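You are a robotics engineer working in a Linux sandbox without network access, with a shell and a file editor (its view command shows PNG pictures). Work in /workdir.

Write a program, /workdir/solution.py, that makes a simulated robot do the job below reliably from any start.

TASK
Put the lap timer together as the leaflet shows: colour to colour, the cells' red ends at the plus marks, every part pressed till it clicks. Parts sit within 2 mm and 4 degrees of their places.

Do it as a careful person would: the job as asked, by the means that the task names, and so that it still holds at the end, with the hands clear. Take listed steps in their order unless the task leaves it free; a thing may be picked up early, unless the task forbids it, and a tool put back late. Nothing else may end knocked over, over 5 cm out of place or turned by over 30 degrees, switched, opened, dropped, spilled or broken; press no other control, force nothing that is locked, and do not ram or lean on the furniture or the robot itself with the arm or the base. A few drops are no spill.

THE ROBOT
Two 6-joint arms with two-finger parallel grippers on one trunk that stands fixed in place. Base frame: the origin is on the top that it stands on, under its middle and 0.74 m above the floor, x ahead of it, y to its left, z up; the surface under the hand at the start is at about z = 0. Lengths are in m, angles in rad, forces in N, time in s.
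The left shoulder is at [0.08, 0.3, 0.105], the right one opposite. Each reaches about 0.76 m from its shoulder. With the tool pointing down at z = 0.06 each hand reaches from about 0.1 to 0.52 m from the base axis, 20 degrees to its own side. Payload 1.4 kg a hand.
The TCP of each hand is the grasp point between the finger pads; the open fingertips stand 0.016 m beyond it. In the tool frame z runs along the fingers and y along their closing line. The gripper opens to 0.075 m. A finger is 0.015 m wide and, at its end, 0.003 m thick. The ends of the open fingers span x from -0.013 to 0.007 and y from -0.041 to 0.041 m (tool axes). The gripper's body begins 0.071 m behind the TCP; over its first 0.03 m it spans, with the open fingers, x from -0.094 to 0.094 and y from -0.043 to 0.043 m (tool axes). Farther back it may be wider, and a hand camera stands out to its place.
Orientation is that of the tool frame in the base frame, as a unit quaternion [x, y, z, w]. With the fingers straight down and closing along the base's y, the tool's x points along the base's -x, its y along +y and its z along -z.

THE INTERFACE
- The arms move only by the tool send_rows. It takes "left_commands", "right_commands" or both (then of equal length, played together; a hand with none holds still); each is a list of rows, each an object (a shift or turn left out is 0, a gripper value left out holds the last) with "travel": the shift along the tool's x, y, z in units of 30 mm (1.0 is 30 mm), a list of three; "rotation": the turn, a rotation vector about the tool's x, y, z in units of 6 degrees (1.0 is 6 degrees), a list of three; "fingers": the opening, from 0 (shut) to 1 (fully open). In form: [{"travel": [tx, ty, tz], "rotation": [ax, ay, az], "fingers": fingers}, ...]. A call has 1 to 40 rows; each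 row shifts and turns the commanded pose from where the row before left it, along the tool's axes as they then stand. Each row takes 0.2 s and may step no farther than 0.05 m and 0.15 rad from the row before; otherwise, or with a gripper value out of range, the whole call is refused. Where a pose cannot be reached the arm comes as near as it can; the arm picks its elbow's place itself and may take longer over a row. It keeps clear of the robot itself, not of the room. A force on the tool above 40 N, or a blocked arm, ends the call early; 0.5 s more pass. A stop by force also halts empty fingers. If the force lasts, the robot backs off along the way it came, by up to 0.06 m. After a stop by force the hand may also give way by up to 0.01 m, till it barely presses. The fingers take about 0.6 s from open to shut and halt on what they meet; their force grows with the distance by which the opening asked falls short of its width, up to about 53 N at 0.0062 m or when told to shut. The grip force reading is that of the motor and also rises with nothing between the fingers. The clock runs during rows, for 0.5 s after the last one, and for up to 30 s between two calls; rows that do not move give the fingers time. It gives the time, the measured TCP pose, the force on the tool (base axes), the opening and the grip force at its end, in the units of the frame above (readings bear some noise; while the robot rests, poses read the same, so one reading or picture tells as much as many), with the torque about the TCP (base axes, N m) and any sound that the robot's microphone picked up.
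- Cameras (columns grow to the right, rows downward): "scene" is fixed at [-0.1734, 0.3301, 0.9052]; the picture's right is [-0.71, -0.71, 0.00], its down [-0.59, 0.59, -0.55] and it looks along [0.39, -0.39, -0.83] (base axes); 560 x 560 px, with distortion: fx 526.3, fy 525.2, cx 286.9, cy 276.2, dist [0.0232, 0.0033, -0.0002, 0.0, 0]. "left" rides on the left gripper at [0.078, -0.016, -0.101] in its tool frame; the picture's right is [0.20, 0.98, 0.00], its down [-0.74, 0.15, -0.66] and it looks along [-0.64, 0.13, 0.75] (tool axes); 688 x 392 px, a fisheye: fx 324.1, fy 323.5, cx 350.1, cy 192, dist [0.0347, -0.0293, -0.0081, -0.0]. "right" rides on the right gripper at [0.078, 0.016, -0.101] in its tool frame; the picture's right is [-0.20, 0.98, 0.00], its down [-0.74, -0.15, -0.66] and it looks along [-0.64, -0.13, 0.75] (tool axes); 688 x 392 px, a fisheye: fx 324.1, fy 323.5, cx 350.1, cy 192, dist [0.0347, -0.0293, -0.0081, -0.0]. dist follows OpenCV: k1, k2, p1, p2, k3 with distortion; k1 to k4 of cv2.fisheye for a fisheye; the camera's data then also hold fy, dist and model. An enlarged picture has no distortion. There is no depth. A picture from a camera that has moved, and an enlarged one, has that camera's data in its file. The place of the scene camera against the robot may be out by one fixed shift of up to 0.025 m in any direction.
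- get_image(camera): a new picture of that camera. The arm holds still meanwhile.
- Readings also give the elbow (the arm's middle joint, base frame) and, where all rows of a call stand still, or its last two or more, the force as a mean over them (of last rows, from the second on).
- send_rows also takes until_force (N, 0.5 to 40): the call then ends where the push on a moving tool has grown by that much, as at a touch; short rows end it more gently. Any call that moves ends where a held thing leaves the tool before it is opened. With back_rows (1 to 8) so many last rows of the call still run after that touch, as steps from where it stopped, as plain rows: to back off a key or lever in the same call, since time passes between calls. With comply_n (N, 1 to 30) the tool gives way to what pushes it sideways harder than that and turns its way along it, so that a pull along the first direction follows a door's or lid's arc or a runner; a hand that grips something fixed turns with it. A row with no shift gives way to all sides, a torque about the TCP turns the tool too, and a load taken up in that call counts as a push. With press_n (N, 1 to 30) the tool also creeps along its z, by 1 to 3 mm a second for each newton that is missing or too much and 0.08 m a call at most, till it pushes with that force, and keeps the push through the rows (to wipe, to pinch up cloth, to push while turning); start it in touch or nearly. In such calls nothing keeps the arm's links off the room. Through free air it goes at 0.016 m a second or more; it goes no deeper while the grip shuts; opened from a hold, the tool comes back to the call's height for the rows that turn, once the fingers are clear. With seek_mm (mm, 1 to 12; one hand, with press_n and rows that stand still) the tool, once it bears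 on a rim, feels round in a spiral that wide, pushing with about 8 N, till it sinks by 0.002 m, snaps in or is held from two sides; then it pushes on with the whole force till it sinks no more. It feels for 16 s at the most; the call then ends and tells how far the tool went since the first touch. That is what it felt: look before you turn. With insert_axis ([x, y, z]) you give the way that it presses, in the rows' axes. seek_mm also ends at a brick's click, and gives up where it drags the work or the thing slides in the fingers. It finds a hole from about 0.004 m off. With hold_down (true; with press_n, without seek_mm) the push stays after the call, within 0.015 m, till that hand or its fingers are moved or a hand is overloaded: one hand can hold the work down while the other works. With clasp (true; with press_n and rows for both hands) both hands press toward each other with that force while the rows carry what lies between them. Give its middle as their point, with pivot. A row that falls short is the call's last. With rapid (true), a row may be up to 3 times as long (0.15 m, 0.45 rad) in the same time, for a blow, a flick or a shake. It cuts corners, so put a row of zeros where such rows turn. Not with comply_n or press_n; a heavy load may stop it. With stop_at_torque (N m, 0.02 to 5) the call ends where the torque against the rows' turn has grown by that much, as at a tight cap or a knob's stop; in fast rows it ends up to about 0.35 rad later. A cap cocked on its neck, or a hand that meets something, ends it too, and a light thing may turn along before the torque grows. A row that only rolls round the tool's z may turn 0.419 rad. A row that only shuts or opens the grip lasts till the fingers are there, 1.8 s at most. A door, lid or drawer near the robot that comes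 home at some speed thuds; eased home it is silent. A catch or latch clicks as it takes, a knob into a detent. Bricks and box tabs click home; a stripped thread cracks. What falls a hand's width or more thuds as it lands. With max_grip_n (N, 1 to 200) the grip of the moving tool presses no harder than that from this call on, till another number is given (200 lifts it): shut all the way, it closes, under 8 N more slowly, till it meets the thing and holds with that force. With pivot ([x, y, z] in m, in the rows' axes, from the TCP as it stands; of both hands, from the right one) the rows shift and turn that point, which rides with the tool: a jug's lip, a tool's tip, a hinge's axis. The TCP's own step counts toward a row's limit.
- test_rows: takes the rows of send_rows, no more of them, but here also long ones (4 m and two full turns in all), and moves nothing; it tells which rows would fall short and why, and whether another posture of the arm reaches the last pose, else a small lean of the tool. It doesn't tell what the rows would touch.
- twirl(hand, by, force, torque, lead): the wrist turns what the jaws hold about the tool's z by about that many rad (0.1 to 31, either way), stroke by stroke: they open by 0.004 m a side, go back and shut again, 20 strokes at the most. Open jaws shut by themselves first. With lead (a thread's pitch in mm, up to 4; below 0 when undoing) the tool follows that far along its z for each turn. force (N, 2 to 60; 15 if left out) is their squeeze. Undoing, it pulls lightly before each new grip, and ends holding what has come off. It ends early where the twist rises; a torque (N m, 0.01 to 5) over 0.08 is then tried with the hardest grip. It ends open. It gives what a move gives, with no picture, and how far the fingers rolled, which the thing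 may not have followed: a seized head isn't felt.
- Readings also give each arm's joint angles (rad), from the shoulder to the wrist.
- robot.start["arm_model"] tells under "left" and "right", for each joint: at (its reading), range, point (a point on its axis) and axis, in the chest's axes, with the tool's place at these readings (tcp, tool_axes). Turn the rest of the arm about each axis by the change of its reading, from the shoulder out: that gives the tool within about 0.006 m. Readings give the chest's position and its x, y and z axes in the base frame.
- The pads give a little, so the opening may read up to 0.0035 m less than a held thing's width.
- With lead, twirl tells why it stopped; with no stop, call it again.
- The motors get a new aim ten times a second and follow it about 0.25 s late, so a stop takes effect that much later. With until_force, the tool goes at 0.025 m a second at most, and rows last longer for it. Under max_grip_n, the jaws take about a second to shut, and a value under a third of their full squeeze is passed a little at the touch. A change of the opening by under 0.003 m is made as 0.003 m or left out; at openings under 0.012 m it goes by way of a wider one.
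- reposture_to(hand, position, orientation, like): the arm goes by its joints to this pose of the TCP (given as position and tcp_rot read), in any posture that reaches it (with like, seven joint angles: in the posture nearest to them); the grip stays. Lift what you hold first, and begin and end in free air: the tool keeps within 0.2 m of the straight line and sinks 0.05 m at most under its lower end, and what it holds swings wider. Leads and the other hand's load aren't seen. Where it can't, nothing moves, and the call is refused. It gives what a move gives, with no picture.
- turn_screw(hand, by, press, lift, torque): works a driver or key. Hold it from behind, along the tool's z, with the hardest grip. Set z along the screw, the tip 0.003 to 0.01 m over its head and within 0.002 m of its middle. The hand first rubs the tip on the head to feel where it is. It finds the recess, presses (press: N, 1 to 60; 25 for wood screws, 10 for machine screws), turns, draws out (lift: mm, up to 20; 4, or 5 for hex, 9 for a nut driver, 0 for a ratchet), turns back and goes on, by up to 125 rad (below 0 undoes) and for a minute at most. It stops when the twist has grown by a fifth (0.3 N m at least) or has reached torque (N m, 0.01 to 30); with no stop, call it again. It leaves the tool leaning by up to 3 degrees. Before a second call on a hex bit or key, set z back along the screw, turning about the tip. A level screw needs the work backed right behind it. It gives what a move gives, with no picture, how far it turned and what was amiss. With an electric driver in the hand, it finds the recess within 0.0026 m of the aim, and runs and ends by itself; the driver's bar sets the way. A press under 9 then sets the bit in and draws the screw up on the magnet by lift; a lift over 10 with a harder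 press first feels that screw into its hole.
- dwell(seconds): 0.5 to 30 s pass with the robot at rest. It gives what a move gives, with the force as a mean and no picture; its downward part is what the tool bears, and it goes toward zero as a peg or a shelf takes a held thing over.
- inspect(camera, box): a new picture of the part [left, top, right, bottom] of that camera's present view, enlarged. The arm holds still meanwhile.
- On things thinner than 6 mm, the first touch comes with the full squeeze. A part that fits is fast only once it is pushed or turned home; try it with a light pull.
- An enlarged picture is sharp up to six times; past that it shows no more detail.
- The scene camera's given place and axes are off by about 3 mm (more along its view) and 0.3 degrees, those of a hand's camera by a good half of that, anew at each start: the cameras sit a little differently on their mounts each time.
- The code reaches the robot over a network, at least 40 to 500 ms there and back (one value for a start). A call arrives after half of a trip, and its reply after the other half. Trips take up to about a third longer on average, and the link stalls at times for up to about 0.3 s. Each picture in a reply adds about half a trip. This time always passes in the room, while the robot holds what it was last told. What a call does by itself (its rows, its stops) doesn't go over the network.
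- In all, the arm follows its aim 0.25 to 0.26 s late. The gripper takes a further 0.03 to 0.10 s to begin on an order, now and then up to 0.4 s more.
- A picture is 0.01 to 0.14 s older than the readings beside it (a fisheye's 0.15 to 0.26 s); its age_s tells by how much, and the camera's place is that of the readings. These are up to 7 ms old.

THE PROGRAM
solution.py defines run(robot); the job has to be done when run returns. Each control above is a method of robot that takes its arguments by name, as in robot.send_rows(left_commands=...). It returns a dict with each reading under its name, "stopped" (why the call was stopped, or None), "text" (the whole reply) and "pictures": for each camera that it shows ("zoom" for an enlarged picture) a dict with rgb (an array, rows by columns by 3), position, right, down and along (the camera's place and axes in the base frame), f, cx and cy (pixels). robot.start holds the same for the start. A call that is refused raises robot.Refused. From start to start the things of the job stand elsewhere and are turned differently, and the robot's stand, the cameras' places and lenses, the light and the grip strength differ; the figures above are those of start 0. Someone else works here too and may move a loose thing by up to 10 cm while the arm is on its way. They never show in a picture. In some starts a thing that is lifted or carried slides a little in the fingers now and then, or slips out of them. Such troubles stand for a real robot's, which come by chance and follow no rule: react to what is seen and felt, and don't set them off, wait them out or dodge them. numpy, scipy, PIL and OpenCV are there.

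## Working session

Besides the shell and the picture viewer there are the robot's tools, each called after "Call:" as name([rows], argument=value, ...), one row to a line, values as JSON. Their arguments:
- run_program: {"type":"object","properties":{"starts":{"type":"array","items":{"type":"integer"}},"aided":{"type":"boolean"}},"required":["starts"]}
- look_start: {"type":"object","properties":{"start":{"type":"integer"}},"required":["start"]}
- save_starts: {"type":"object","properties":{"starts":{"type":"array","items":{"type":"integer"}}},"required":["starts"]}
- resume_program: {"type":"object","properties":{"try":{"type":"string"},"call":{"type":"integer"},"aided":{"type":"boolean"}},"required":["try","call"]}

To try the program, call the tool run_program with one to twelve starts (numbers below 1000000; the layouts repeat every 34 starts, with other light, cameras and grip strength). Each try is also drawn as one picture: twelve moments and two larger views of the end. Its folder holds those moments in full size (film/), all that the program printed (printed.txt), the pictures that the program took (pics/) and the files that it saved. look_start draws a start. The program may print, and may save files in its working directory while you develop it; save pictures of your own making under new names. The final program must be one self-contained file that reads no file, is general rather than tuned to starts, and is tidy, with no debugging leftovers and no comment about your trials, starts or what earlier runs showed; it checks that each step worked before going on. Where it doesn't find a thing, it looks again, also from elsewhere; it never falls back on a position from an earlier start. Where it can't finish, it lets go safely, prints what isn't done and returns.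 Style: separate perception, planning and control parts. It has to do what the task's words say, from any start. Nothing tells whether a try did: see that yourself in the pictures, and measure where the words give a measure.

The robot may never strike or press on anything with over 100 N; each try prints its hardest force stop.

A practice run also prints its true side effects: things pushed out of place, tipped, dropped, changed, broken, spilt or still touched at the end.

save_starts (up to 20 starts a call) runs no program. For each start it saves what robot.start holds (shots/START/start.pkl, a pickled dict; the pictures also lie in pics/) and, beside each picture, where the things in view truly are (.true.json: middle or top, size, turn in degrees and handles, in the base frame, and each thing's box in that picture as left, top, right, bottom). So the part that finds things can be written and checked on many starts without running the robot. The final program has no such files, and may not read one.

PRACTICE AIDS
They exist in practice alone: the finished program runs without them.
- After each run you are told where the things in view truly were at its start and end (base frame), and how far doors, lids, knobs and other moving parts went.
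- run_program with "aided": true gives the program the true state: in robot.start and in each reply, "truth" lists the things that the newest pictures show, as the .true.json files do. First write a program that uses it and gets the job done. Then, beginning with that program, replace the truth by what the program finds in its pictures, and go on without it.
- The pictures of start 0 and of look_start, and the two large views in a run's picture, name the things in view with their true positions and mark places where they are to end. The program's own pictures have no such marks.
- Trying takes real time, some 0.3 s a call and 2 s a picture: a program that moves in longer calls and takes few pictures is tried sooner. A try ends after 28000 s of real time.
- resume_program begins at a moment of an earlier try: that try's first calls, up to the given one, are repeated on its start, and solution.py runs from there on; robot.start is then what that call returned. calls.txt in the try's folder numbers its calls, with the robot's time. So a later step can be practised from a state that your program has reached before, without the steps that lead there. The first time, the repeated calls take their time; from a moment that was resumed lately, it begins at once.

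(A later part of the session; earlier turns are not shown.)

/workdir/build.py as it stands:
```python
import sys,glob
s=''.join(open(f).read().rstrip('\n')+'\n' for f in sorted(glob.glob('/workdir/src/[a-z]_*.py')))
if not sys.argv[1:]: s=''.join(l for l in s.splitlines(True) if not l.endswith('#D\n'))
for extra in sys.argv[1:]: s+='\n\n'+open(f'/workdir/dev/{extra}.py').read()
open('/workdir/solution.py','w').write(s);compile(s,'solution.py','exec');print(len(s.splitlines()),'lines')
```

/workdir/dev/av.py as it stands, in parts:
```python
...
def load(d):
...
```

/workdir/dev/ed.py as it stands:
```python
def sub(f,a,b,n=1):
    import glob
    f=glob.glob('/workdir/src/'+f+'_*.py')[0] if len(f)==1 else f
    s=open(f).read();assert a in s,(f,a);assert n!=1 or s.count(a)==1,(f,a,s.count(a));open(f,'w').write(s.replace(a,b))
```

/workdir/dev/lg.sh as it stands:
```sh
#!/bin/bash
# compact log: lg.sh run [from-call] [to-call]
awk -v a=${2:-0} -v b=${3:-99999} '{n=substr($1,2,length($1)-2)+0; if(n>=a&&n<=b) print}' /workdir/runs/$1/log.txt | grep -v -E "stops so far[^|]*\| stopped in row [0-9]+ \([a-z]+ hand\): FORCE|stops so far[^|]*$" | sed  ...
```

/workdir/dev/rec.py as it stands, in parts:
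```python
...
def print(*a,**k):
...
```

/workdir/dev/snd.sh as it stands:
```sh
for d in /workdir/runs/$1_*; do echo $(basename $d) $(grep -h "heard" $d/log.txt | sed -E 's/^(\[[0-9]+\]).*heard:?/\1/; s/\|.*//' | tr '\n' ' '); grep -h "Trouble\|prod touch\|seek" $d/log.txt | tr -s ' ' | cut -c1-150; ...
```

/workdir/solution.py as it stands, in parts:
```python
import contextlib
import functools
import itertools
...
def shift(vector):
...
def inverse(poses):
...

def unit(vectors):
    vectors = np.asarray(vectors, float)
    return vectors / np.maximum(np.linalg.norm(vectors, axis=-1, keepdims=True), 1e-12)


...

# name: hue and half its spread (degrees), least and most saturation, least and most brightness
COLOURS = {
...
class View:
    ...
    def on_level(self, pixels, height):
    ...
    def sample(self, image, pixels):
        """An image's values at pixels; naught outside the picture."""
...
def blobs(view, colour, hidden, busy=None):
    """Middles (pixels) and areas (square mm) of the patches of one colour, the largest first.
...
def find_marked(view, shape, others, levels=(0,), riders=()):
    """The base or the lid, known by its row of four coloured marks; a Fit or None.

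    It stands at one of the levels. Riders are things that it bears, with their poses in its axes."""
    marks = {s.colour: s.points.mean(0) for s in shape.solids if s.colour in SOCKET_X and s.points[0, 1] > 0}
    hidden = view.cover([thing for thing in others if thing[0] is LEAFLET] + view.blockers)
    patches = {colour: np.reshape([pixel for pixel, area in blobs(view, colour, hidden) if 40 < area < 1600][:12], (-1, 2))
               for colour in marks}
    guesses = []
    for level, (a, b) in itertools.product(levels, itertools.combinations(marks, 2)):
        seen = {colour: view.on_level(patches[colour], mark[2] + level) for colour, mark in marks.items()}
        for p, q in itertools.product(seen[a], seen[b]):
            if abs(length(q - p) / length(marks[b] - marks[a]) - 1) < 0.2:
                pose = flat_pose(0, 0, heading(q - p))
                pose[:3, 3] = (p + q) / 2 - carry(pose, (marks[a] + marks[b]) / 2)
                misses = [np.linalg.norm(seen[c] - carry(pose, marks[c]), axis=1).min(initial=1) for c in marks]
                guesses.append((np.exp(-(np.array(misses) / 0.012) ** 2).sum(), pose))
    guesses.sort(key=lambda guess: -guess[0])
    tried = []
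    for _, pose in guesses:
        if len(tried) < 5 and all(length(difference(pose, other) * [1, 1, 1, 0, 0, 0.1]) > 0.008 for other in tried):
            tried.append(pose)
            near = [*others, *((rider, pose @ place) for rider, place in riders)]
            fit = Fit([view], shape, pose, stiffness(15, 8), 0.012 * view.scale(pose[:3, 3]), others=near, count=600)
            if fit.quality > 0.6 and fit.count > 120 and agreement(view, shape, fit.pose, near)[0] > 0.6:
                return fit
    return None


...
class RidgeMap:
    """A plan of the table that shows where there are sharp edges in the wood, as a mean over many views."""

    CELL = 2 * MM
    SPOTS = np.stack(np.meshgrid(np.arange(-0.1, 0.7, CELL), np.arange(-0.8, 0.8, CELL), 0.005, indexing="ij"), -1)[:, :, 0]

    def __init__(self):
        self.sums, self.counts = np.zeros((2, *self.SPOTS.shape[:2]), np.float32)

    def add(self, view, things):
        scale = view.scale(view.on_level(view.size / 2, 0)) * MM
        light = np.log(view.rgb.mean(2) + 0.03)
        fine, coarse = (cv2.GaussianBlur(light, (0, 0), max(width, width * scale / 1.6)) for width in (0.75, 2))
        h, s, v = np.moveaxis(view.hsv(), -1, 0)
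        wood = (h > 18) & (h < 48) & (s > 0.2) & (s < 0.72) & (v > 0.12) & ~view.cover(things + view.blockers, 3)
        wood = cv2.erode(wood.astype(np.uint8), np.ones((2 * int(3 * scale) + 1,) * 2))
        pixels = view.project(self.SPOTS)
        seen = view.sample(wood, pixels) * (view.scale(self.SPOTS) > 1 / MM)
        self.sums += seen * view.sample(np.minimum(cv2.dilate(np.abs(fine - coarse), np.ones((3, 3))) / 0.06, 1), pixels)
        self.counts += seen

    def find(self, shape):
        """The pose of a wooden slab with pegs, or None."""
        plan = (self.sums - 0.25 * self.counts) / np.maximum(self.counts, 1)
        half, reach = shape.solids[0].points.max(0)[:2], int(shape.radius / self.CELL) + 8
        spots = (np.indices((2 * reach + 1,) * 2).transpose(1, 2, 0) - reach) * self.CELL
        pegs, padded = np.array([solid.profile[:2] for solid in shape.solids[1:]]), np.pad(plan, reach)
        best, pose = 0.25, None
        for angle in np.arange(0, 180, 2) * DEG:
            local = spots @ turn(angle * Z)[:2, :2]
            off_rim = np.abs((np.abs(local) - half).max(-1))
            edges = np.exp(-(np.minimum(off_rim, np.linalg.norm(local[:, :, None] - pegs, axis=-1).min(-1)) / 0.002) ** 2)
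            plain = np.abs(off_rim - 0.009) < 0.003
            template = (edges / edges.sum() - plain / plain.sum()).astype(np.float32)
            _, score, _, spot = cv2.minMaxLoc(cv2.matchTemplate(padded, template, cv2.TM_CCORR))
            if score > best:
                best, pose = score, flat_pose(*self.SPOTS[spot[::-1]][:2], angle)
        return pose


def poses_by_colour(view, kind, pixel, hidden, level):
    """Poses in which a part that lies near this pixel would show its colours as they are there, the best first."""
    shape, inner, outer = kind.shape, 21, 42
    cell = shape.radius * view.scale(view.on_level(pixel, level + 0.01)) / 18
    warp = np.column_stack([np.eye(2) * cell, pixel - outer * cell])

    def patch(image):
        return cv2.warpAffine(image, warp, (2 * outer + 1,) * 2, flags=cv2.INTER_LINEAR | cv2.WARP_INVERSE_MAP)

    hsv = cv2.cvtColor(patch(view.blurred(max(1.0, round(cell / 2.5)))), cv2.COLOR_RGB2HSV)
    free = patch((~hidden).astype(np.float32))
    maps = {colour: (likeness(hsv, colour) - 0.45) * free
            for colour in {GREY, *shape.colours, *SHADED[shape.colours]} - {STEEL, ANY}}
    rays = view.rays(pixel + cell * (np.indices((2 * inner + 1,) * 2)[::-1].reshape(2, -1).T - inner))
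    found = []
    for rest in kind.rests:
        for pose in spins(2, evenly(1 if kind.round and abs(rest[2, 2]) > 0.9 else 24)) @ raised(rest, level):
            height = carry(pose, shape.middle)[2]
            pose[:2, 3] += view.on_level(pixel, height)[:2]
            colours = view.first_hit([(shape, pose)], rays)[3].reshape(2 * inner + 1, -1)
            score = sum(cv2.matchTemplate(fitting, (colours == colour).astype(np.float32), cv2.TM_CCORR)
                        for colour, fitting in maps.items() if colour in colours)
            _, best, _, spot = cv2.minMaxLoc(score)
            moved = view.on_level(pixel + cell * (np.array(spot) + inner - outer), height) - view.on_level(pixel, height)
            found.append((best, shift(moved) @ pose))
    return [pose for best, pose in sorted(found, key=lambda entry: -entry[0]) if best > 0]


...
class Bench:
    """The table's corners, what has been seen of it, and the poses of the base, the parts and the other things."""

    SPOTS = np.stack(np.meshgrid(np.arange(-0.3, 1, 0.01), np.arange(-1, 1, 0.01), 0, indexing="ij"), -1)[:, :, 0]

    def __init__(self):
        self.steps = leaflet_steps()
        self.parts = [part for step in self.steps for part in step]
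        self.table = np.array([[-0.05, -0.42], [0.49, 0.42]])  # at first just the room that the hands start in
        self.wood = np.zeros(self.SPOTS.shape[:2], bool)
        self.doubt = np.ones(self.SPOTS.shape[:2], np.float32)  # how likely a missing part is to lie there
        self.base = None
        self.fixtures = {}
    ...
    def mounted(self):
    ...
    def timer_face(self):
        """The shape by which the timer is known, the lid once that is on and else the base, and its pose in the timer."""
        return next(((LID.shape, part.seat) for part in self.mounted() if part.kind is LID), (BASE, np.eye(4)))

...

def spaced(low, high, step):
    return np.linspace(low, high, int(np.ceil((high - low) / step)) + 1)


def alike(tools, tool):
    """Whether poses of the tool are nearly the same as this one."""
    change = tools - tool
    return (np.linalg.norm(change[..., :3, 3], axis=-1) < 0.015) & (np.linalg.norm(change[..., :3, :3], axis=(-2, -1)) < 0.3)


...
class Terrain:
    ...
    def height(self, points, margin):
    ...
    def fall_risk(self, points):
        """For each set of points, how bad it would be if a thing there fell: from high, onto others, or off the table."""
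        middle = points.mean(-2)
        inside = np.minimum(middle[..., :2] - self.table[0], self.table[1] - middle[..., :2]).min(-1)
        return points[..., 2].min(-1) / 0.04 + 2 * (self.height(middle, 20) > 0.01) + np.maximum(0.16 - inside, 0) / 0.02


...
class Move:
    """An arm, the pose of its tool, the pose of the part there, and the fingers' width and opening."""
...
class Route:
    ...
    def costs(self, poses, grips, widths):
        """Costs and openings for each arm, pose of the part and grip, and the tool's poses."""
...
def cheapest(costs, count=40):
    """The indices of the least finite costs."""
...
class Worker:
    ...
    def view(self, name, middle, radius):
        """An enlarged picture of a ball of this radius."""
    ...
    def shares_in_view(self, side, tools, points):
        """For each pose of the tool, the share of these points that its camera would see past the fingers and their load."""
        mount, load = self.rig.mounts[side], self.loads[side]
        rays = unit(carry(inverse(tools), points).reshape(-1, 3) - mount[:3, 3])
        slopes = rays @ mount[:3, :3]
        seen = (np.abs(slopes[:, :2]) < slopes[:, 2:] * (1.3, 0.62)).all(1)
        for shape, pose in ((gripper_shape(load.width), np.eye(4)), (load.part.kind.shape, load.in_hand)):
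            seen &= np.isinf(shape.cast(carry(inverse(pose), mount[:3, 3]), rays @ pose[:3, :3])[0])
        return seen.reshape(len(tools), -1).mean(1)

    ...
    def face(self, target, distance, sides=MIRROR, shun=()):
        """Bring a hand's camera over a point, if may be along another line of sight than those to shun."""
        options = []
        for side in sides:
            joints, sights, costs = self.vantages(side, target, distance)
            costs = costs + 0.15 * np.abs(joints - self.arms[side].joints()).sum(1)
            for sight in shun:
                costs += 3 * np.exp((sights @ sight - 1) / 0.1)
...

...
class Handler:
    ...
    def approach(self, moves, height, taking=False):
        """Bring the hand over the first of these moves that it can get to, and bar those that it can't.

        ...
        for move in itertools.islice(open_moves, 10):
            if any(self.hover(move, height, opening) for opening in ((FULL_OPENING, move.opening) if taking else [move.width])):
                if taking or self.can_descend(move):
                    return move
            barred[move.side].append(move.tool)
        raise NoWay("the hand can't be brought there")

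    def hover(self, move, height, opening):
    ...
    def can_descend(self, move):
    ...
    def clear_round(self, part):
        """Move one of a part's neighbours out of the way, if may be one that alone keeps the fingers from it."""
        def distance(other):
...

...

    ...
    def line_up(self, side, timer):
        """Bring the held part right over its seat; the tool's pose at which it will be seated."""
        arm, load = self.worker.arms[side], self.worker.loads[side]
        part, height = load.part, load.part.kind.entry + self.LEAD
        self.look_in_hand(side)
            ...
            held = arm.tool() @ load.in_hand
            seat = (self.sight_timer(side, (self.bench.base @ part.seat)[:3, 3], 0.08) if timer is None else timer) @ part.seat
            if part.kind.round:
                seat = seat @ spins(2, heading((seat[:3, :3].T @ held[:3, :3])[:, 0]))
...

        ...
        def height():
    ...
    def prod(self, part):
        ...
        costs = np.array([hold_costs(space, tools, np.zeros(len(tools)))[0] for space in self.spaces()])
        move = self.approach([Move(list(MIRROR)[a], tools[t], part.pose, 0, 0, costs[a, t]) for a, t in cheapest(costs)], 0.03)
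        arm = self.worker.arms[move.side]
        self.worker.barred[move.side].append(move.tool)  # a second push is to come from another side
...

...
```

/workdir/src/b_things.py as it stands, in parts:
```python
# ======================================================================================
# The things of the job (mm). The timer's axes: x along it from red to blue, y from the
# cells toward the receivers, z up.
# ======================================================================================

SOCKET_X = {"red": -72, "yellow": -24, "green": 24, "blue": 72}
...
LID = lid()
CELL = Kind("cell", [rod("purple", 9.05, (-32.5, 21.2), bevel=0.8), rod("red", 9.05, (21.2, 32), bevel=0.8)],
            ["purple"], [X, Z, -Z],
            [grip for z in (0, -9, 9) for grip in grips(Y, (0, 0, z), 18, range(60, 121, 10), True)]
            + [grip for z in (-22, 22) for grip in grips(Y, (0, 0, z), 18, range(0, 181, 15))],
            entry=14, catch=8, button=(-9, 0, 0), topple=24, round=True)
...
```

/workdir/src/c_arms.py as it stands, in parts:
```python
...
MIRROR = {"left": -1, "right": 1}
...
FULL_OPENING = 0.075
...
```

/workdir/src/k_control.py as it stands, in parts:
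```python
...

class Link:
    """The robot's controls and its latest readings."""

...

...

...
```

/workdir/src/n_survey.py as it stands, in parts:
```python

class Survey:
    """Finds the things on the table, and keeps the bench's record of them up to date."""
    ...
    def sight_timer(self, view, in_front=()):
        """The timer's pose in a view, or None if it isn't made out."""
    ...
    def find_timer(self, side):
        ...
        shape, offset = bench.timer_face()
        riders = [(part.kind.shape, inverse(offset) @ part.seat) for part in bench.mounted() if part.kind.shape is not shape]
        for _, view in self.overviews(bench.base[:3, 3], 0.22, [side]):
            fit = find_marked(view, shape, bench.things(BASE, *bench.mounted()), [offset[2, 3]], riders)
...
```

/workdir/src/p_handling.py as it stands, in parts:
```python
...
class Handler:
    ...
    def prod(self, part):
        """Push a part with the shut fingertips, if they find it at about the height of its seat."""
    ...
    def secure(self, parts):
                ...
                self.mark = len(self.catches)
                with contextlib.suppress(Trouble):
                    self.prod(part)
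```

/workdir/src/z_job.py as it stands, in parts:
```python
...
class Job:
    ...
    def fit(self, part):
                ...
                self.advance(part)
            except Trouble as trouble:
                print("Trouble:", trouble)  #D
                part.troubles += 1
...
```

```bash
cd /workdir && python - <<'E'
exec(open('/workdir/dev/ed.py').read())
sub('e','''    patches = {colour: np.reshape([pixel for pixel, area in blobs(view, colour, hidden) if 40 < area < 1600][:12], (-1, 2))
               for colour in marks}
''','''    patches = {colour: [pixel for pixel, area in blobs(view, colour, hidden) if 40 < area < 1600] for colour in marks}
    patches = {colour: np.reshape(pixels[:12], (-1, 2)) for colour, pixels in patches.items()}
''')
sub('e','''    SPOTS = np.stack(np.meshgrid(np.arange(-0.1, 0.7, CELL), np.arange(-0.8, 0.8, CELL), 0.005, indexing="ij"), -1)[:, :, 0]
''','''    SPOTS = level_grid(np.arange(-0.1, 0.7, CELL), np.arange(-0.8, 0.8, CELL), 0.005)
''')
sub('g','''    SPOTS = np.stack(np.meshgrid(np.arange(-0.3, 1, 0.01), np.arange(-1, 1, 0.01), 0, indexing="ij"), -1)[:, :, 0]
''','''    SPOTS = level_grid(np.arange(-0.3, 1, 0.01), np.arange(-1, 1, 0.01), 0)
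''')
sub('h','''def spaced(low, high, step):
    return np.linspace(low, high, int(np.ceil((high - low) / step)) + 1)


''','')
sub('a','''def unit(vectors):''','''def spaced(low, high, step):
    return np.linspace(low, high, int(np.ceil((high - low) / step)) + 1)


def level_grid(xs, ys, z):
    return np.stack(np.meshgrid(xs, ys, z, indexing="ij"), -1)[:, :, 0]


def unit(vectors):''')
sub('e','''        self.sums += seen * view.sample(np.minimum(cv2.dilate(np.abs(fine - coarse), np.ones((3, 3))) / 0.06, 1), pixels)
''','''        ridges = np.minimum(cv2.dilate(np.abs(fine - coarse), np.ones((3, 3))) / 0.06, 1)
        self.sums += seen * view.sample(ridges, pixels)
''')
sub('e','''            edges = np.exp(-(np.minimum(off_rim, np.linalg.norm(local[:, :, None] - pegs, axis=-1).min(-1)) / 0.002) ** 2)
''','''            off_pegs = np.linalg.norm(local[:, :, None] - pegs, axis=-1).min(-1)
            edges = np.exp(-(np.minimum(off_rim, off_pegs) / 0.002) ** 2)
''')
sub('e','''            moved = view.on_level(pixel + cell * (np.array(spot) + inner - outer), height) - view.on_level(pixel, height)
            found.append((best, shift(moved) @ pose))
''','''            match = pixel + cell * (np.array(spot) + inner - outer)
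            found.append((best, shift(view.on_level(match, height) - view.on_level(pixel, height)) @ pose))
''')
sub('g','''"""The shape by which the timer is known, the lid once that is on and else the base, and its pose in the timer."""''',
 '''"""The shape that the timer is known by, the base or else the lid over it, and its pose in the timer."""''')
sub('h','''    change = tools - tool
    return (np.linalg.norm(change[..., :3, 3], axis=-1) < 0.015) & (np.linalg.norm(change[..., :3, :3], axis=(-2, -1)) < 0.3)
''','''    change = (tools - tool)[..., :3, :]
    return (np.linalg.norm(change[..., 3], axis=-1) < 0.015) & (np.linalg.norm(change[..., :3], axis=(-2, -1)) < 0.3)
''')
sub('h','''"""For each set of points, how bad it would be if a thing there fell: from high, onto others, or off the table."""''',
 '''"""For each set of points, how bad a fall from there would be: from high, onto things, or off the table."""''')
sub('h','''        return points[..., 2].min(-1) / 0.04 + 2 * (self.height(middle, 20) > 0.01) + np.maximum(0.16 - inside, 0) / 0.02
''','''        return (points[..., 2].min(-1) / 0.04 + 2 * (self.height(middle, 20) > 0.01)
                + np.maximum(0.16 - inside, 0) / 0.02)
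''')
sub('m','''"""For each pose of the tool, the share of these points that its camera would see past the fingers and their load."""''',
 '''"""For each pose of the tool, the share of these points that its camera sees past the fingers and their load."""''')
sub('m','''"""For each pose of the tool, the share of these points that its camera sees past the fingers and their load."""''',
 '''"""For each pose of the tool, the share of the points that its camera sees past the fingers and their load."""''')
sub('n','''        riders = [(part.kind.shape, inverse(offset) @ part.seat) for part in bench.mounted() if part.kind.shape is not shape]
''','''        riders = [(part.kind.shape, inverse(offset) @ part.seat) for part in bench.mounted() if part.kind is not LID]
''')
sub('p','''            if any(self.hover(move, height, opening) for opening in ((FULL_OPENING, move.opening) if taking else [move.width])):
                if taking or self.can_descend(move):
                    return move
''','''            openings = (FULL_OPENING, move.opening) if taking else [move.width]
            if any(self.hover(move, height, opening) for opening in openings) and (taking or self.can_descend(move)):
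                return move
''')
sub('p','''            seat = (self.sight_timer(side, (self.bench.base @ part.seat)[:3, 3], 0.08) if timer is None else timer) @ part.seat
''','''            seen = self.sight_timer(side, (self.bench.base @ part.seat)[:3, 3], 0.08) if timer is None else timer
            seat = seen @ part.seat
''')
sub('p','''        move = self.approach([Move(list(MIRROR)[a], tools[t], part.pose, 0, 0, costs[a, t]) for a, t in cheapest(costs)], 0.03)
''','''        moves = [Move(list(MIRROR)[a], tools[t], part.pose, 0, 0, costs[a, t]) for a, t in cheapest(costs)]
        move = self.approach(moves, 0.03)
''')
sub('p','''"""Bring the held part right over its seat; the tool's pose at which it will be seated."""''',
'''"""Bring the held part right over its seat; the tool's pose at which it will be seated.

        The timer is sighted anew each time round, unless its pose is given."""''')
sub('p','"""Move one of a part\'s neighbours out of the way, if may be one that alone keeps the fingers from it."""',
 '"""Move one of a part\'s neighbours out of the way, best one that alone keeps the fingers from it."""')
sub('m','"""Bring a hand\'s camera over a point, if may be along another line of sight than those to shun."""',
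 '"""Bring a hand\'s camera over a point, best along another line of sight than those to shun; tells which."""')
sub('a','''import contextlib
''','''"""Puts the lap timer together in the leaflet's order: receivers, cells, processor, lid, aerials, knob.

Perception fits models of the things to enlarged pictures, and learns the errors of the arms' readings from
sightings of the timer's base. Planning picks an arm and a grip for each part, sets the part down for a new grip
where it must, and finds free ways. Control moves the arms, and presses each part till it is heard to click.
"""
import contextlib
''')
sub('a','''# name: hue and half its spread''','''# ======================================================================================
# Colours and shapes
# ======================================================================================

# name: hue and half its spread''')
sub('n','''class Survey:''','''# ======================================================================================
# Looking the table over
# ======================================================================================

class Survey:''')
E
head -5 src/n_survey.py | cat -A | head; head -3 src/c_arms.py; tail -3 src/b_things.py | cat -A; python build.py; grep -nE '^.{121,}$' solution.py; python - <<'E'
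import re
s=open('/workdir/solution.py').read()
for m in re.finditer(r'\n{4,}',s): print('blank run at',s[:m.start()].count('\n'))
for m in re.finditer(r'[^\n]\n{1,2}(def |class |# ====)',s):
    ln=s[:m.start()].count('\n')+1;L=s.split('\n')
    if not (L[ln-1].startswith(('@','# '))): print(ln,L[ln-1][:80])
E
```

```text
$
$
# ======================================================================================$
# Looking the table over$
# ======================================================================================$
# ======================================================================================
# The robot's own build
# ======================================================================================
            [Part(KNOB, 0, SHAFT_ROW, deck + 2)]]$
$
$
2586 lines
332     return np.vstack(points) + (x, y, 0), np.vstack(tangents)
507             [Part(KNOB, 0, SHAFT_ROW, deck + 2)]]
```

```bash
cd /workdir && cat > build.py <<'E'
import sys,glob
s='\n\n\n'.join(open(f).read().strip('\n') for f in sorted(glob.glob('/workdir/src/[a-z]_*.py')))+'\n'
if not sys.argv[1:]: s=''.join(l for l in s.splitlines(True) if not l.endswith('#D\n'))
for extra in sys.argv[1:]: s+='\n\n'+open(f'/workdir/dev/{extra}.py').read()
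open('/workdir/solution.py','w').write(s);compile(s,'solution.py','exec');print(len(s.splitlines()),'lines')
E
python build.py && python -c "
import time;t=time.time()
exec(open('solution.py').read());print('ok',time.time()-t)" && grep -n "print\|open(" solution.py; python build.py x_common xj; cat dev/t8.py | head -40; cat dev/opts.py
```

```text
2590 lines
ok 1.506789207458496
974:    """The leaflet, known by its pale printed sheet with wood before its foot; a pose or None."""
990:        printed = np.minimum(cv2.GaussianBlur(pale, (0, 0), 2), cv2.GaussianBlur(grain, (0, 0), 8) / 0.01)
991:        for points, mask in zip(probes, (2 * (printed - 0.5), 0.5 * (0.5 - printed), wood - 0.6)):
2585:        print(f"Stopped because {trouble}.")
2590:    print(f"Not done: {', '.join(undone)}." if undone else "Done: every part has clicked home.")
2645 lines
exec(open('/workdir/dev/eng.py').read());exec(open('/workdir/dev/lay.py').read())
for s in eval(sys.argv[1]):
    b=true_bench(s)
    if b is None: print(s,'no base');continue
    w=Worker(FakeRobot(s),b);t0=time.process_time();out=[]
    for step in b.steps:
        for p in step:
            seat=b.base@p.seat
            if p.pose is not None:
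                ter=Terrain(b.things(p)+STANDS,b.table);r=Route([w.space(k,ter) for k in MIRROR],b,p,seat);m=r.takings(p.pose)
                nm=''.join(x[0] for x in p.kind.name.split())
                out.append('%s:%s'%(nm,'%s%.1f'%(m[0].side[0],m[0].cost) if m else 'NONE%s(%d)'%(p.pose[:2,3].round(2),np.isfinite(r.to_go).sum())))
            p.pose,p.state=seat,'seated'
    print(s,b.base[:2,3].round(2),'%.0fs'%(time.process_time()-t0),' '.join(out),flush=True)
STOP=lambda job,part: job.worker.link.readings['time_s']>2400
```

```bash
cd /workdir && python - <<'E'
exec(open('/workdir/dev/ed.py').read())
sub('k','''class Link:''','''SETBACKS = (Trouble, ValueError, cv2.error)  # the last two come of a fit or a plan that has no solution


class Link:''')
sub('z','except Trouble as trouble','except SETBACKS as trouble',2)
sub('z','contextlib.suppress(Trouble)','contextlib.suppress(*SETBACKS)',3)
sub('p','''                with contextlib.suppress(Trouble):
                    self.prod(part)
''','''                with contextlib.suppress(*SETBACKS):
                    self.prod(part)
''')
sub('z','''print("Trouble:", trouble)''','''print("Trouble:", trouble if isinstance(trouble, Trouble) else __import__("traceback").format_exc()[-900:])''')
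E
python build.py x_common xj; echo "STOP=lambda job,part: job.worker.link.readings['time_s']>3000" > dev/opts.py
```

```text
2648 lines
```

Call:
run_program(starts=[24,25,26,27,28])

```text
start 24: the program ran to its end; ended at 1658 s after 851 calls; force stops 0; side effects: none; picture: runs/025_start24/film.png
truly, at the start (base frame, m): red receiver middle [0.221, 0.416, 0.011], turned -34.0 degrees; yellow receiver middle [0.453, 0.056, 0.011], turned -37.0 degrees; green receiver middle [0.48, 0.482, 0.011], turned -118.0 degrees; blue receiver middle [0.189, 0.248, 0.011], turned 152.0 degrees; purple cell middle [0.125, 0.046, 0.009], turned 99.0 degrees; purple cell middle [0.152, -0.043, 0.009], turned 100.0 degrees; processor module middle [0.192, -0.247, 0.014], turned -141.0 degrees; grey timer lid middle [0.394, -0.258, 0.024], turned 64.0 degrees; red stub aerial middle [0.284, 0.4, 0.008], turned -154.0 degrees; yellow stub aerial middle [0.447, 0.373, 0.008], turned 101.0 degrees; green stub aerial middle [0.397, 0.17, 0.008], turned -65.0 degrees; orange menu knob middle [0.073, -0.129, 0.008], turned 68.0 degrees; peg block middle [0.38, 0.385, 0.011], turned -90.0 degrees; timer base middle [0.3, 0.13, 0.016], turned -90.0 degrees; leaflet middle [0.609, 0.17, 0.133], turned -90.0 degrees; cell rest middle [0.257, -0.06, 0.004], turned -90.0 degrees
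truly, at the end (base frame, m): red receiver middle [0.334, 0.202, 0.037], turned -90.0 degrees; yellow receiver middle [0.334, 0.154, 0.037], turned -90.0 degrees; green receiver middle [0.334, 0.106, 0.037], turned -90.0 degrees; blue receiver middle [0.334, 0.058, 0.037], turned -90.0 degrees; processor module middle [0.266, 0.13, 0.036], turned -90.0 degrees; grey timer lid middle [0.3, 0.13, 0.037], turned -90.0 degrees; red stub aerial middle [0.342, 0.202, 0.08], turned 89.0 degrees; yellow stub aerial middle [0.342, 0.154, 0.08], turned 93.0 degrees; green stub aerial middle [0.342, 0.106, 0.08], turned -45.0 degrees; blue stub aerial middle [0.342, 0.058, 0.08], turned -164.0 degrees; orange menu knob middle [0.26, 0.13, 0.054], turned -39.0 degrees; peg block middle [0.38, 0.385, 0.011], turned -90.0 degrees; timer base middle [0.3, 0.13, 0.016], turned -90.0 degrees; cell rest middle [0.257, -0.06, 0.004], turned -90.0 degrees; leaflet middle [0.609, 0.17, 0.133], turned -90.0 degrees
RESULT [] troubles 0 cpu 278

start 25: the program ran to its end; ended at 2000 s after 1041 calls; force stops 1, the hardest at 43 N; side effects: none; picture: runs/025_start25/film.png
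truly, at the start (base frame, m): red receiver middle [0.154, 0.154, 0.011], turned -133.0 degrees; yellow receiver middle [0.453, 0.464, 0.011], turned 133.0 degrees; green receiver middle [0.301, 0.381, 0.011], turned -178.0 degrees; blue receiver middle [0.425, 0.051, 0.011], turned 13.0 degrees; purple cell middle [0.23, -0.16, 0.009], turned 123.0 degrees; purple cell middle [0.278, -0.048, 0.013], turned -84.0 degrees; processor module middle [0.082, 0.105, 0.014], turned -104.0 degrees; grey timer lid middle [0.406, -0.135, 0.024], turned -95.0 degrees; red stub aerial middle [0.435, 0.326, 0.008], turned 6.0 degrees; yellow stub aerial middle [0.167, 0.483, 0.008], turned 168.0 degrees; green stub aerial middle [0.342, 0.542, 0.008], turned -159.0 degrees; blue stub aerial middle [0.161, 0.418, 0.008], turned 122.0 degrees; orange menu knob middle [0.428, -0.283, 0.008], turned 17.0 degrees; peg block middle [0.38, 0.385, 0.011], turned -90.0 degrees; timer base middle [0.3, 0.13, 0.016], turned -90.0 degrees; leaflet middle [0.605, 0.188, 0.133], turned -88.0 degrees
truly, at the end (base frame, m): red receiver middle [0.334, 0.202, 0.037], turned -90.0 degrees; yellow receiver middle [0.334, 0.154, 0.037], turned -90.0 degrees; green receiver middle [0.334, 0.106, 0.037], turned -90.0 degrees; blue receiver middle [0.334, 0.058, 0.037], turned -90.0 degrees; processor module middle [0.266, 0.13, 0.036], turned -90.0 degrees; grey timer lid middle [0.3, 0.13, 0.037], turned -90.0 degrees; red stub aerial middle [0.342, 0.202, 0.08], turned -105.0 degrees; yellow stub aerial middle [0.342, 0.154, 0.08], turned 89.0 degrees; green stub aerial middle [0.342, 0.106, 0.08], turned 47.0 degrees; blue stub aerial middle [0.342, 0.058, 0.08], turned 90.0 degrees;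 orange menu knob middle [0.26, 0.13, 0.054], turned -57.0 degrees; peg block middle [0.38, 0.385, 0.011], turned -90.0 degrees; timer base middle [0.3, 0.13, 0.016], turned -90.0 degrees; cell rest middle [0.252, -0.051, 0.004], turned -84.0 degrees; leaflet middle [0.605, 0.188, 0.133], turned -88.0 degrees
RESULT [] troubles 16 cpu 372

start 26: the program ran to its end; ended at 1689 s after 831 calls; force stops 0; side effects: none; picture: runs/025_start26/film.png
truly, at the start (base frame, m): red receiver middle [0.29, 0.25, 0.011], turned 24.0 degrees; yellow receiver middle [0.359, 0.45, 0.011], turned 137.0 degrees; green receiver middle [0.126, 0.233, 0.011], turned -167.0 degrees; blue receiver middle [0.272, 0.365, 0.011], turned 49.0 degrees; purple cell middle [0.126, -0.171, 0.013], turned -169.0 degrees; purple cell middle [0.172, -0.036, 0.009], turned -21.0 degrees; processor module middle [0.156, 0.064, 0.014], turned -25.0 degrees; grey timer lid middle [0.372, -0.271, 0.024], turned 113.0 degrees; red stub aerial middle [0.4, -0.001, 0.008], turned 98.0 degrees; yellow stub aerial middle [0.243, 0.181, 0.008], turned -21.0 degrees; green stub aerial middle [0.442, 0.251, 0.008], turned 104.0 degrees; blue stub aerial middle [0.406, 0.426, 0.008], turned 89.0 degrees; orange menu knob middle [0.219, -0.228, 0.008], turned -164.0 degrees; peg block middle [0.378, 0.268, 0.011], turned -98.0 degrees; leaflet middle [0.585, 0.086, 0.133], turned -91.0 degrees; cell rest middle [0.168, -0.15, 0.004], turned -81.0 degrees
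truly, at the end (base frame, m): red receiver middle [0.334, 0.102, 0.037], turned -90.0 degrees; yellow receiver middle [0.334, 0.054, 0.037], turned -90.0 degrees; green receiver middle [0.334, 0.006, 0.037], turned -90.0 degrees; blue receiver middle [0.334, -0.042, 0.037], turned -90.0 degrees; processor module middle [0.266, 0.03, 0.036], turned -90.0 degrees; grey timer lid middle [0.3, 0.03, 0.037], turned -90.0 degrees; red stub aerial middle [0.342, 0.102, 0.08], turned 59.0 degrees; yellow stub aerial middle [0.342, 0.054, 0.08], turned 165.0 degrees; green stub aerial middle [0.342, 0.006, 0.08], turned 176.0 degrees; blue stub aerial middle [0.342, -0.042, 0.08], turned -123.0 degrees; orange menu knob middle [0.26, 0.03, 0.054], turned -58.0 degrees; peg block middle [0.378, 0.268, 0.011], turned -98.0 degrees; cell rest middle [0.168, -0.15, 0.004], turned -81.0 degrees; timer base middle [0.3, 0.03, 0.016], turned -90.0 degrees; leaflet middle [0.585, 0.086, 0.133], turned -91.0 degrees
RESULT [] troubles 2 cpu 278

start 27: the program ran to its end; ended at 1534 s after 783 calls; force stops 0; side effects: none; picture: runs/025_start27/film.png
truly, at the start (base frame, m): yellow receiver middle [0.173, 0.33, 0.011], turned 159.0 degrees; green receiver middle [0.424, 0.062, 0.011], turned 55.0 degrees; blue receiver middle [0.447, 0.19, 0.011], turned -131.0 degrees; purple cell middle [0.127, -0.16, 0.009], turned -107.0 degrees; purple cell middle [0.327, -0.124, 0.009], turned 131.0 degrees; processor module middle [0.39, -0.158, 0.014], turned 56.0 degrees; grey timer lid middle [0.562, -0.277, 0.024], turned 43.0 degrees; red stub aerial middle [0.155, 0.223, 0.008], turned 134.0 degrees; yellow stub aerial middle [0.205, 0.221, 0.008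], turned 111.0 degrees; green stub aerial middle [0.191, -0.055, 0.008], turned -26.0 degrees; blue stub aerial middle [0.341, 0.402, 0.016], turned 54.0 degrees; peg block middle [0.322, 0.286, 0.011], turned -94.0 degrees; cell rest middle [0.271, -0.194, 0.004], turned -126.0 degrees; leaflet middle [0.593, 0.157, 0.133], turned -91.0 degrees; timer base middle [0.3, 0.03, 0.016], turned -90.0 degrees
truly, at the end (base frame, m): yellow receiver middle [0.334, 0.054, 0.037], turned -90.0 degrees; green receiver middle [0.334, 0.006, 0.037], turned -90.0 degrees; blue receiver middle [0.334, -0.042, 0.037], turned -90.0 degrees; processor module middle [0.266, 0.03, 0.036], turned -91.0 degrees; grey timer lid middle [0.3, 0.03, 0.037], turned -90.0 degrees; red stub aerial middle [0.342, 0.102, 0.08], turned 106.0 degrees; yellow stub aerial middle [0.342, 0.054, 0.08], turned -150.0 degrees; green stub aerial middle [0.342, 0.006, 0.08], turned -43.0 degrees; blue stub aerial middle [0.342, -0.042, 0.08], turned 130.0 degrees; orange menu knob middle [0.26, 0.03, 0.054], turned 126.0 degrees; peg block middle [0.322, 0.286, 0.011], turned -94.0 degrees; cell rest middle [0.271, -0.194, 0.004], turned -126.0 degrees; timer base middle [0.3, 0.03, 0.016], turned -90.0 degrees; leaflet middle [0.593, 0.157, 0.133], turned -91.0 degrees
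RESULT [] troubles 1 cpu 267

start 28: the program ran to its end; ended at 1498 s after 804 calls; force stops 0; side effects: none; picture: runs/025_start28/film.png
truly, at the start (base frame, m): red receiver middle [0.466, -0.071, 0.011], turned -60.0 degrees; yellow receiver middle [0.407, -0.216, 0.011], turned -119.0 degrees; green receiver middle [0.111, -0.02, 0.011], turned -123.0 degrees; blue receiver middle [0.1, 0.091, 0.011], turned -152.0 degrees; purple cell middle [0.091, -0.101, 0.009], turned 27.0 degrees; purple cell middle [0.168, -0.349, 0.009], turned -10.0 degrees; processor module middle [0.305, -0.433, 0.014], turned -3.0 degrees; grey timer lid middle [0.442, -0.41, 0.024], turned 106.0 degrees; red stub aerial middle [0.408, -0.035, 0.008], turned 129.0 degrees; yellow stub aerial middle [0.418, 0.022, 0.008], turned -61.0 degrees; green stub aerial middle [0.276, 0.083, 0.008], turned -138.0 degrees; blue stub aerial middle [0.447, 0.054, 0.008], turned -50.0 degrees; orange menu knob middle [0.198, -0.154, 0.008], turned -65.0 degrees; peg block middle [0.38, 0.185, 0.011], turned -90.0 degrees; cell rest middle [0.257, -0.26, 0.004], turned -90.0 degrees; timer base middle [0.3, -0.07, 0.016], turned -90.0 degrees
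truly, at the end (base frame, m): red receiver middle [0.334, 0.002, 0.037], turned -89.0 degrees; yellow receiver middle [0.334, -0.046, 0.037], turned -90.0 degrees; green receiver middle [0.334, -0.094, 0.037], turned -90.0 degrees; blue receiver middle [0.334, -0.142, 0.037], turned -90.0 degrees; processor module middle [0.266, -0.07, 0.036], turned -89.0 degrees; grey timer lid middle [0.3, -0.07, 0.037], turned -90.0 degrees; red stub aerial middle [0.342, 0.002, 0.08], turned -50.0 degrees; yellow stub aerial middle [0.342, -0.046, 0.08], turned 60.0 degrees; green stub aerial middle [0.342, -0.094, 0.08], turned 150.0 degrees; blue stub aerial middle [0.342, -0.142, 0.08], turned -59.0 degrees; orange menu knob middle [0.26, -0.07, 0.054], turned -141.0 degrees; cell rest middle [0.257, -0.26, 0.004], turned -90.0 degrees; peg block middle [0.38, 0.185, 0.011], turned -90.0 degrees; timer base middle [0.3, -0.07, 0.016], turned -90.0 degrees
RESULT [] troubles 0 cpu 271
```

```bash
cd /workdir; bash dev/snd.sh 025 2>&1 | cut -c1-260
```

```text
025_start24 [135] snap [207] snap [277] snap [324] snap [357] snap [408] snap [481] snap [536] snap [608] snap [677] snap, pop [678] snap [772] snap, pop [773] snap [820] snap, pop [821] snap [847] snap
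[480] seek [-0.2 0.9 3.2 0. -0.1 -0.1] False
[608] seek [ 0.9 -0.3 -0. -0.3 1. -0.6] True
025_start25 [132] snap [183] snap [271] snap [321] snap [352] snap [385] snap [453] thud [556] snap [590] snap [642] snap, pop [643] snap [728] snap [777] snap [842] snap [1037] snap
[449] Trouble: the left arm was stopped: stopped in row 23 (left hand): the held thing left the tool; the commanded pose is now the measured one
[474] Trouble: nothing round the processor can be moved
[497] Trouble: the left arm was stopped: stopped in row 3 (left hand): the force on the tool passed its limit at 43 N (the readings are from after the
[532] Trouble: the processor has been taken up again and again
[589] seek [ 2.8 -0.7 1.7 -1.5 0.8 -0.8] False
[698] Trouble: the left arm was stopped: stopped in row 6 (left hand): the held thing left the tool; the commanded pose is now the measured one
[826] seek [-1.6 -1. 10.4 -1.4 -0.2 -0.4] False
[826] Trouble: the red aerial did not go into its seat
[851] Trouble: the knob is not where it was seen
[879] Trouble: the knob is not where it was seen
[886] Trouble: the knob is not where it was seen
[893] Trouble: the knob is not where it was seen
[900] Trouble: the knob is not where it was seen
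[927] Trouble: the knob is not where it was seen
[934] Trouble: the knob is not where it was seen
[941] Trouble: the knob is not where it was seen
[1007] seek [-0.3 0.1 8.8 1. -0.9 -0.7] False
[1007] Trouble: the knob did not go into its seat
[1022] seek [-0.9 2.1 9.6 1. -0.8 -0.8] False
[1022] Trouble: the knob did not go into its seat
025_start26 [150] snap [199] snap [272] snap [340] snap [373] snap [407] snap [482] snap [515] snap [585] snap [661] snap [748] snap [796] snap, pop [798] snap [827] snap
[206] Trouble: the blue receiver is not where it was seen
[514] seek [-1.7 2.7 1.7 -3.7 -0.5 0.4] False
[585] seek [-1.9 -3.5 -0.1 1.3 -0.5 0.1] True
[713] seek [ 0.5 -1.7 10.5 -0.7 -0.6 -0.7] False
[713] Trouble: the blue aerial did not go into its seat
[827] seek [ 0.9 -2.4 0.9 1.6 -0.6 -0.3] True
025_start27 [144] snap [196] snap [246] snap [317] snap [351] snap [384] snap [452] snap [507] snap [560] snap, pop [562] snap [628] snap, pop [629] snap [680] snap [736] snap [737] pop [738] snap [777] snap, pop [779] snap
[506] seek [ 2.4 -2.8 0.8 -1.2 -1.3 0.1] False
[760] Trouble: the right arm was stopped: a pose was out of reach
025_start28 [137] snap [205] snap [276] snap [323] snap [356] snap [410] snap [479] snap [512] snap [581] snap [648] snap [700] snap [773] snap [800] snap
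[478] seek [-1.5 -0.2 2.1 -0.9 -1.7 0.6] False
[511] seek [ 0.6 -1.7 0.7 -0.5 -0.9 0.3] False
[772] seek [-0.7 1. -0.7 0.4 0.2 -0.1] False
```

View /workdir/runs/025_start25/film.png

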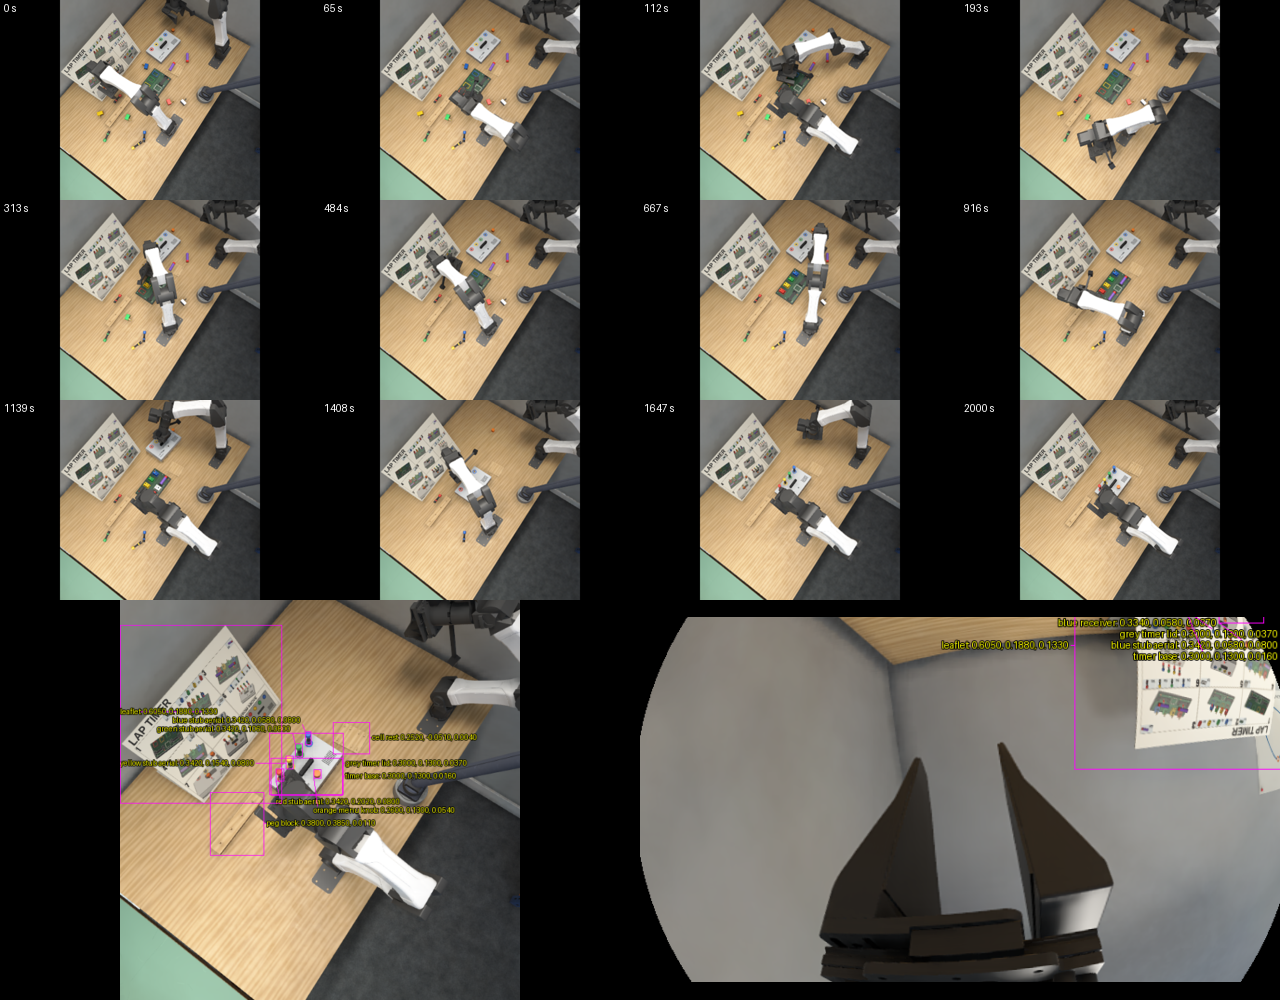

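```bash
cd /workdir && W=190 dev/lg.sh 025_start25 386 557
```

```text
[387] == processor loose t 754 cpu 142
[393] examine processor [829, 829, 834, 747, 281, 286, 407, 835, 270, 280, 746, 747, 263, 279, 834] q0.83 f0.97 [0.9 -2.3 0.4 -1.7 -0.7 -0.4]
[393] take processor left cost 6.2 tool [0.075 0.115 0.024] [-0.003 0.003 -1.] w 0.019 0.033
[401] sank [-0.3 0.7 -0.6 -0. -0. -0.2] width 0.0182
[403] in hand 435 435 q0.68 f0.90 [-0.9 -0.6 -1.2 -0.2 0.4 0.7]
[403] == processor held t 784 cpu 150
[406] set down left cost 6.2 tool [0.126 0.114 0.022] [-0.005 -0.002 -1.] up [-1. 0. 0.]
[409] == processor loose t 797 cpu 152
[415] examine processor [707, 707, 707, 287, 484, 467, 439, 706, -366, -364, 488, 485, -369, -369, 694] q0.95 f0.95 [-1.1 3.2 1.1 -0.7 0. 0.3]
[415] take processor right cost 3.9 tool [0.137 0.118 0.023] [-0.635 0.007 -0.772] w 0.036 0.05
[423] sank [-0.6 0.7 -0.2 0. -0.2 -0.1] width 0.0353
[425] in hand 308 308 q0.67 f0.94 [-0.2 -0.1 -1.3 -0. -0.6 -0.3]
[425] == processor held t 829 cpu 162
[428] set down right cost 3.5 tool [0.097 0.11 0.021] [0.5 0. -0.866] up [0. 0. 1.]
[431] == processor loose t 847 cpu 165
[437] examine processor [1004, 1004, 1004, 764, 1007, 1008, 769, 1002, 260, 260, 766, 1005, 261, 262, 766] q0.91 f0.99 [0. -0.9 1.5 -0.7 -0.2 -1.3]
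[437] take processor left cost 0.1 tool [0.093 0.11 0.027] [-0.003 -0.012 -1.] w 0.036 0.05
[445] sank [-0.9 -0.1 -0.3 -0.3 -0.1 -0.] width 0.035
[447] in hand 788 788 q0.77 f0.95 [-0.6 0.2 -0.6 0.1 -0.3 0.1]
[447] == processor held t 874 cpu 169
[449] send_rows: stopped in row 23 (left hand): the held thing left the tool
[449] Trouble: the left arm was stopped: stopped in row 23 (left hand): the held thing left the tool
[450] == processor loose t 882 cpu 170
[453] send_rows: heard: thud
[469] found [('processor', [53.0, 180.0, 15.0])] lost []
[469] == processor loose t 933 cpu 189
[474] examine processor [650, 650, 687, 729, 636, 317, 288, 728, 415, 377, 744, 774, 402, 421, 754] q0.69 f0.97 [2.3 -0.2 -3.8 146.5 101.6 -1.5]
[474] Trouble: nothing round the processor can be moved
[475] == processor loose t 954 cpu 196
[478] examine processor [501, 501] q0.53 f0.95 [-0.3 -0.2 0.2 0.5 -0.4 0.4]
[481] examine processor [395, 395, 553, 405, 280, 277, 408, 547, 277, 267, 436, 408, 262, 274, 552] q0.58 f0.96 [0.8 0.9 0.5 -146.3 -102.4 3.4]
[484] examine processor [723, 723, 733, 498, 494, 239, 411, 700, 446, 458, 496, 495, 398, 414, 719] q0.70 f0.97 [0.8 0.9 -0.4 1.1 0.1 0.]
[484] take processor left cost 9.0 tool [0.057 0.162 0.023] [0.362 0.009 -0.932] w 0.019 0.033
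[492] sank [-0.3 -0.1 0.2 0.2 0.2 -0.2] width 0.0181
[494] in hand 716 555 q0.70 f0.95 [-1.8 0.9 1. 0.2 -11.3 -1.8]
[494] == processor held t 990 cpu 210
[497] send_rows: stopped in row 3 (left hand): the force on the tool passed its limit at 43 N (the readings are from after the stop)
[497] Trouble: the left arm was stopped: stopped in row 3 (left hand): the force on the tool passed its limit at 43 N (the readings are from after the stop)
[499] == processor held t 1000 cpu 214
[502] set down left cost 8.0 tool [0.197 0.089 0.027] [0.342 0. -0.94] up [-1. 0. 0.]
[505] == processor loose t 1016 cpu 217
[509] examine processor [-97, -97, 606, -197, 227, -214, -308, 605, -279, -280, 338, 229, -271, -278, 237] q0.77 f0.95 [4.9 15.7 1.2 -0.2 0.3 0.3]
[512] examine processor [657, 657, -205, -212, -183, -177, -262, -117, -257, -215, -140, -168, -221, -224, -140] q0.90 f0.96 [-1. 1. 0.9 -0. -0. 0.1]
[512] take processor left cost 5.0 tool [0.19 0.094 0.023] [-0.641 -0.006 -0.768] w 0.036 0.05
[520] sank [0.4 0.9 -0.1 -0. -0.1 -0.1] width 0.0351
[522] in hand 342 342 q0.71 f0.92 [0.3 -0.1 -0.3 -0.5 -0.1 -0.3]
[522] == processor held t 1053 cpu 233
[525] set down left cost 4.4 tool [0.155 0.137 0.025] [0.342 0. -0.94] up [0. 0. 1.]
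[528] == processor loose t 1070 cpu 236
[532] examine processor [774, 774, 774, 714, 799, 714, 790, 791, -104, -104, 714, 774, -103, -103, 714] q0.71 f0.97 [-1.1 0.3 -0.4 -0.1 -0. -1.9]
[532] Trouble: the processor has been taken up again and again
[532] == processor loose t 1074 cpu 240
[535] examine processor [870, 870] q0.79 f0.97 [0.2 0.8 -1.4 -1.1 -0.7 0.4]
[535] take processor left cost 0.9 tool [0.16 0.139 0.027] [0.151 0.002 -0.989] w 0.028 0.042
[543] sank [-0. -0.2 -0.6 0.3 0.2 -0.4] width 0.027
[545] in hand 702 702 q0.71 f0.95 [-0.7 -0.3 -0.7 -0.4 0.7 -0.2]
[545] == processor held t 1096 cpu 242
[548] seat processor left cost 0.8 tool [0.269 0.13 0.041] [0.168 -0.01 -0.986] w 0.028 0.033
[549] in hand 684 684 q0.67 f0.98 [0.6 0.7 -0.6 0.1 0.3 0.]
[550] timer 0.57 877 [-1.2 0.4 0. 0. 1.1 0.2] [0.15 0.08 0.2 0.17 0.2 0.07]
[550] off by [-0.1 1.9 1.4 -0.1 -1.1 -0.6]
[554] above [-0.5 -0.4 8.8 -0.1 -0.3 0.2]
[555] touch [-1.5 -0.4 2.9 -0.1 -0.5 0.2] False
[556] send_rows: heard: snap | stopped in row 3 (left hand): FORCE
[556] press 10 [-0.9 -0.7 1.6 -0.3 -0.5 0.2] True
```

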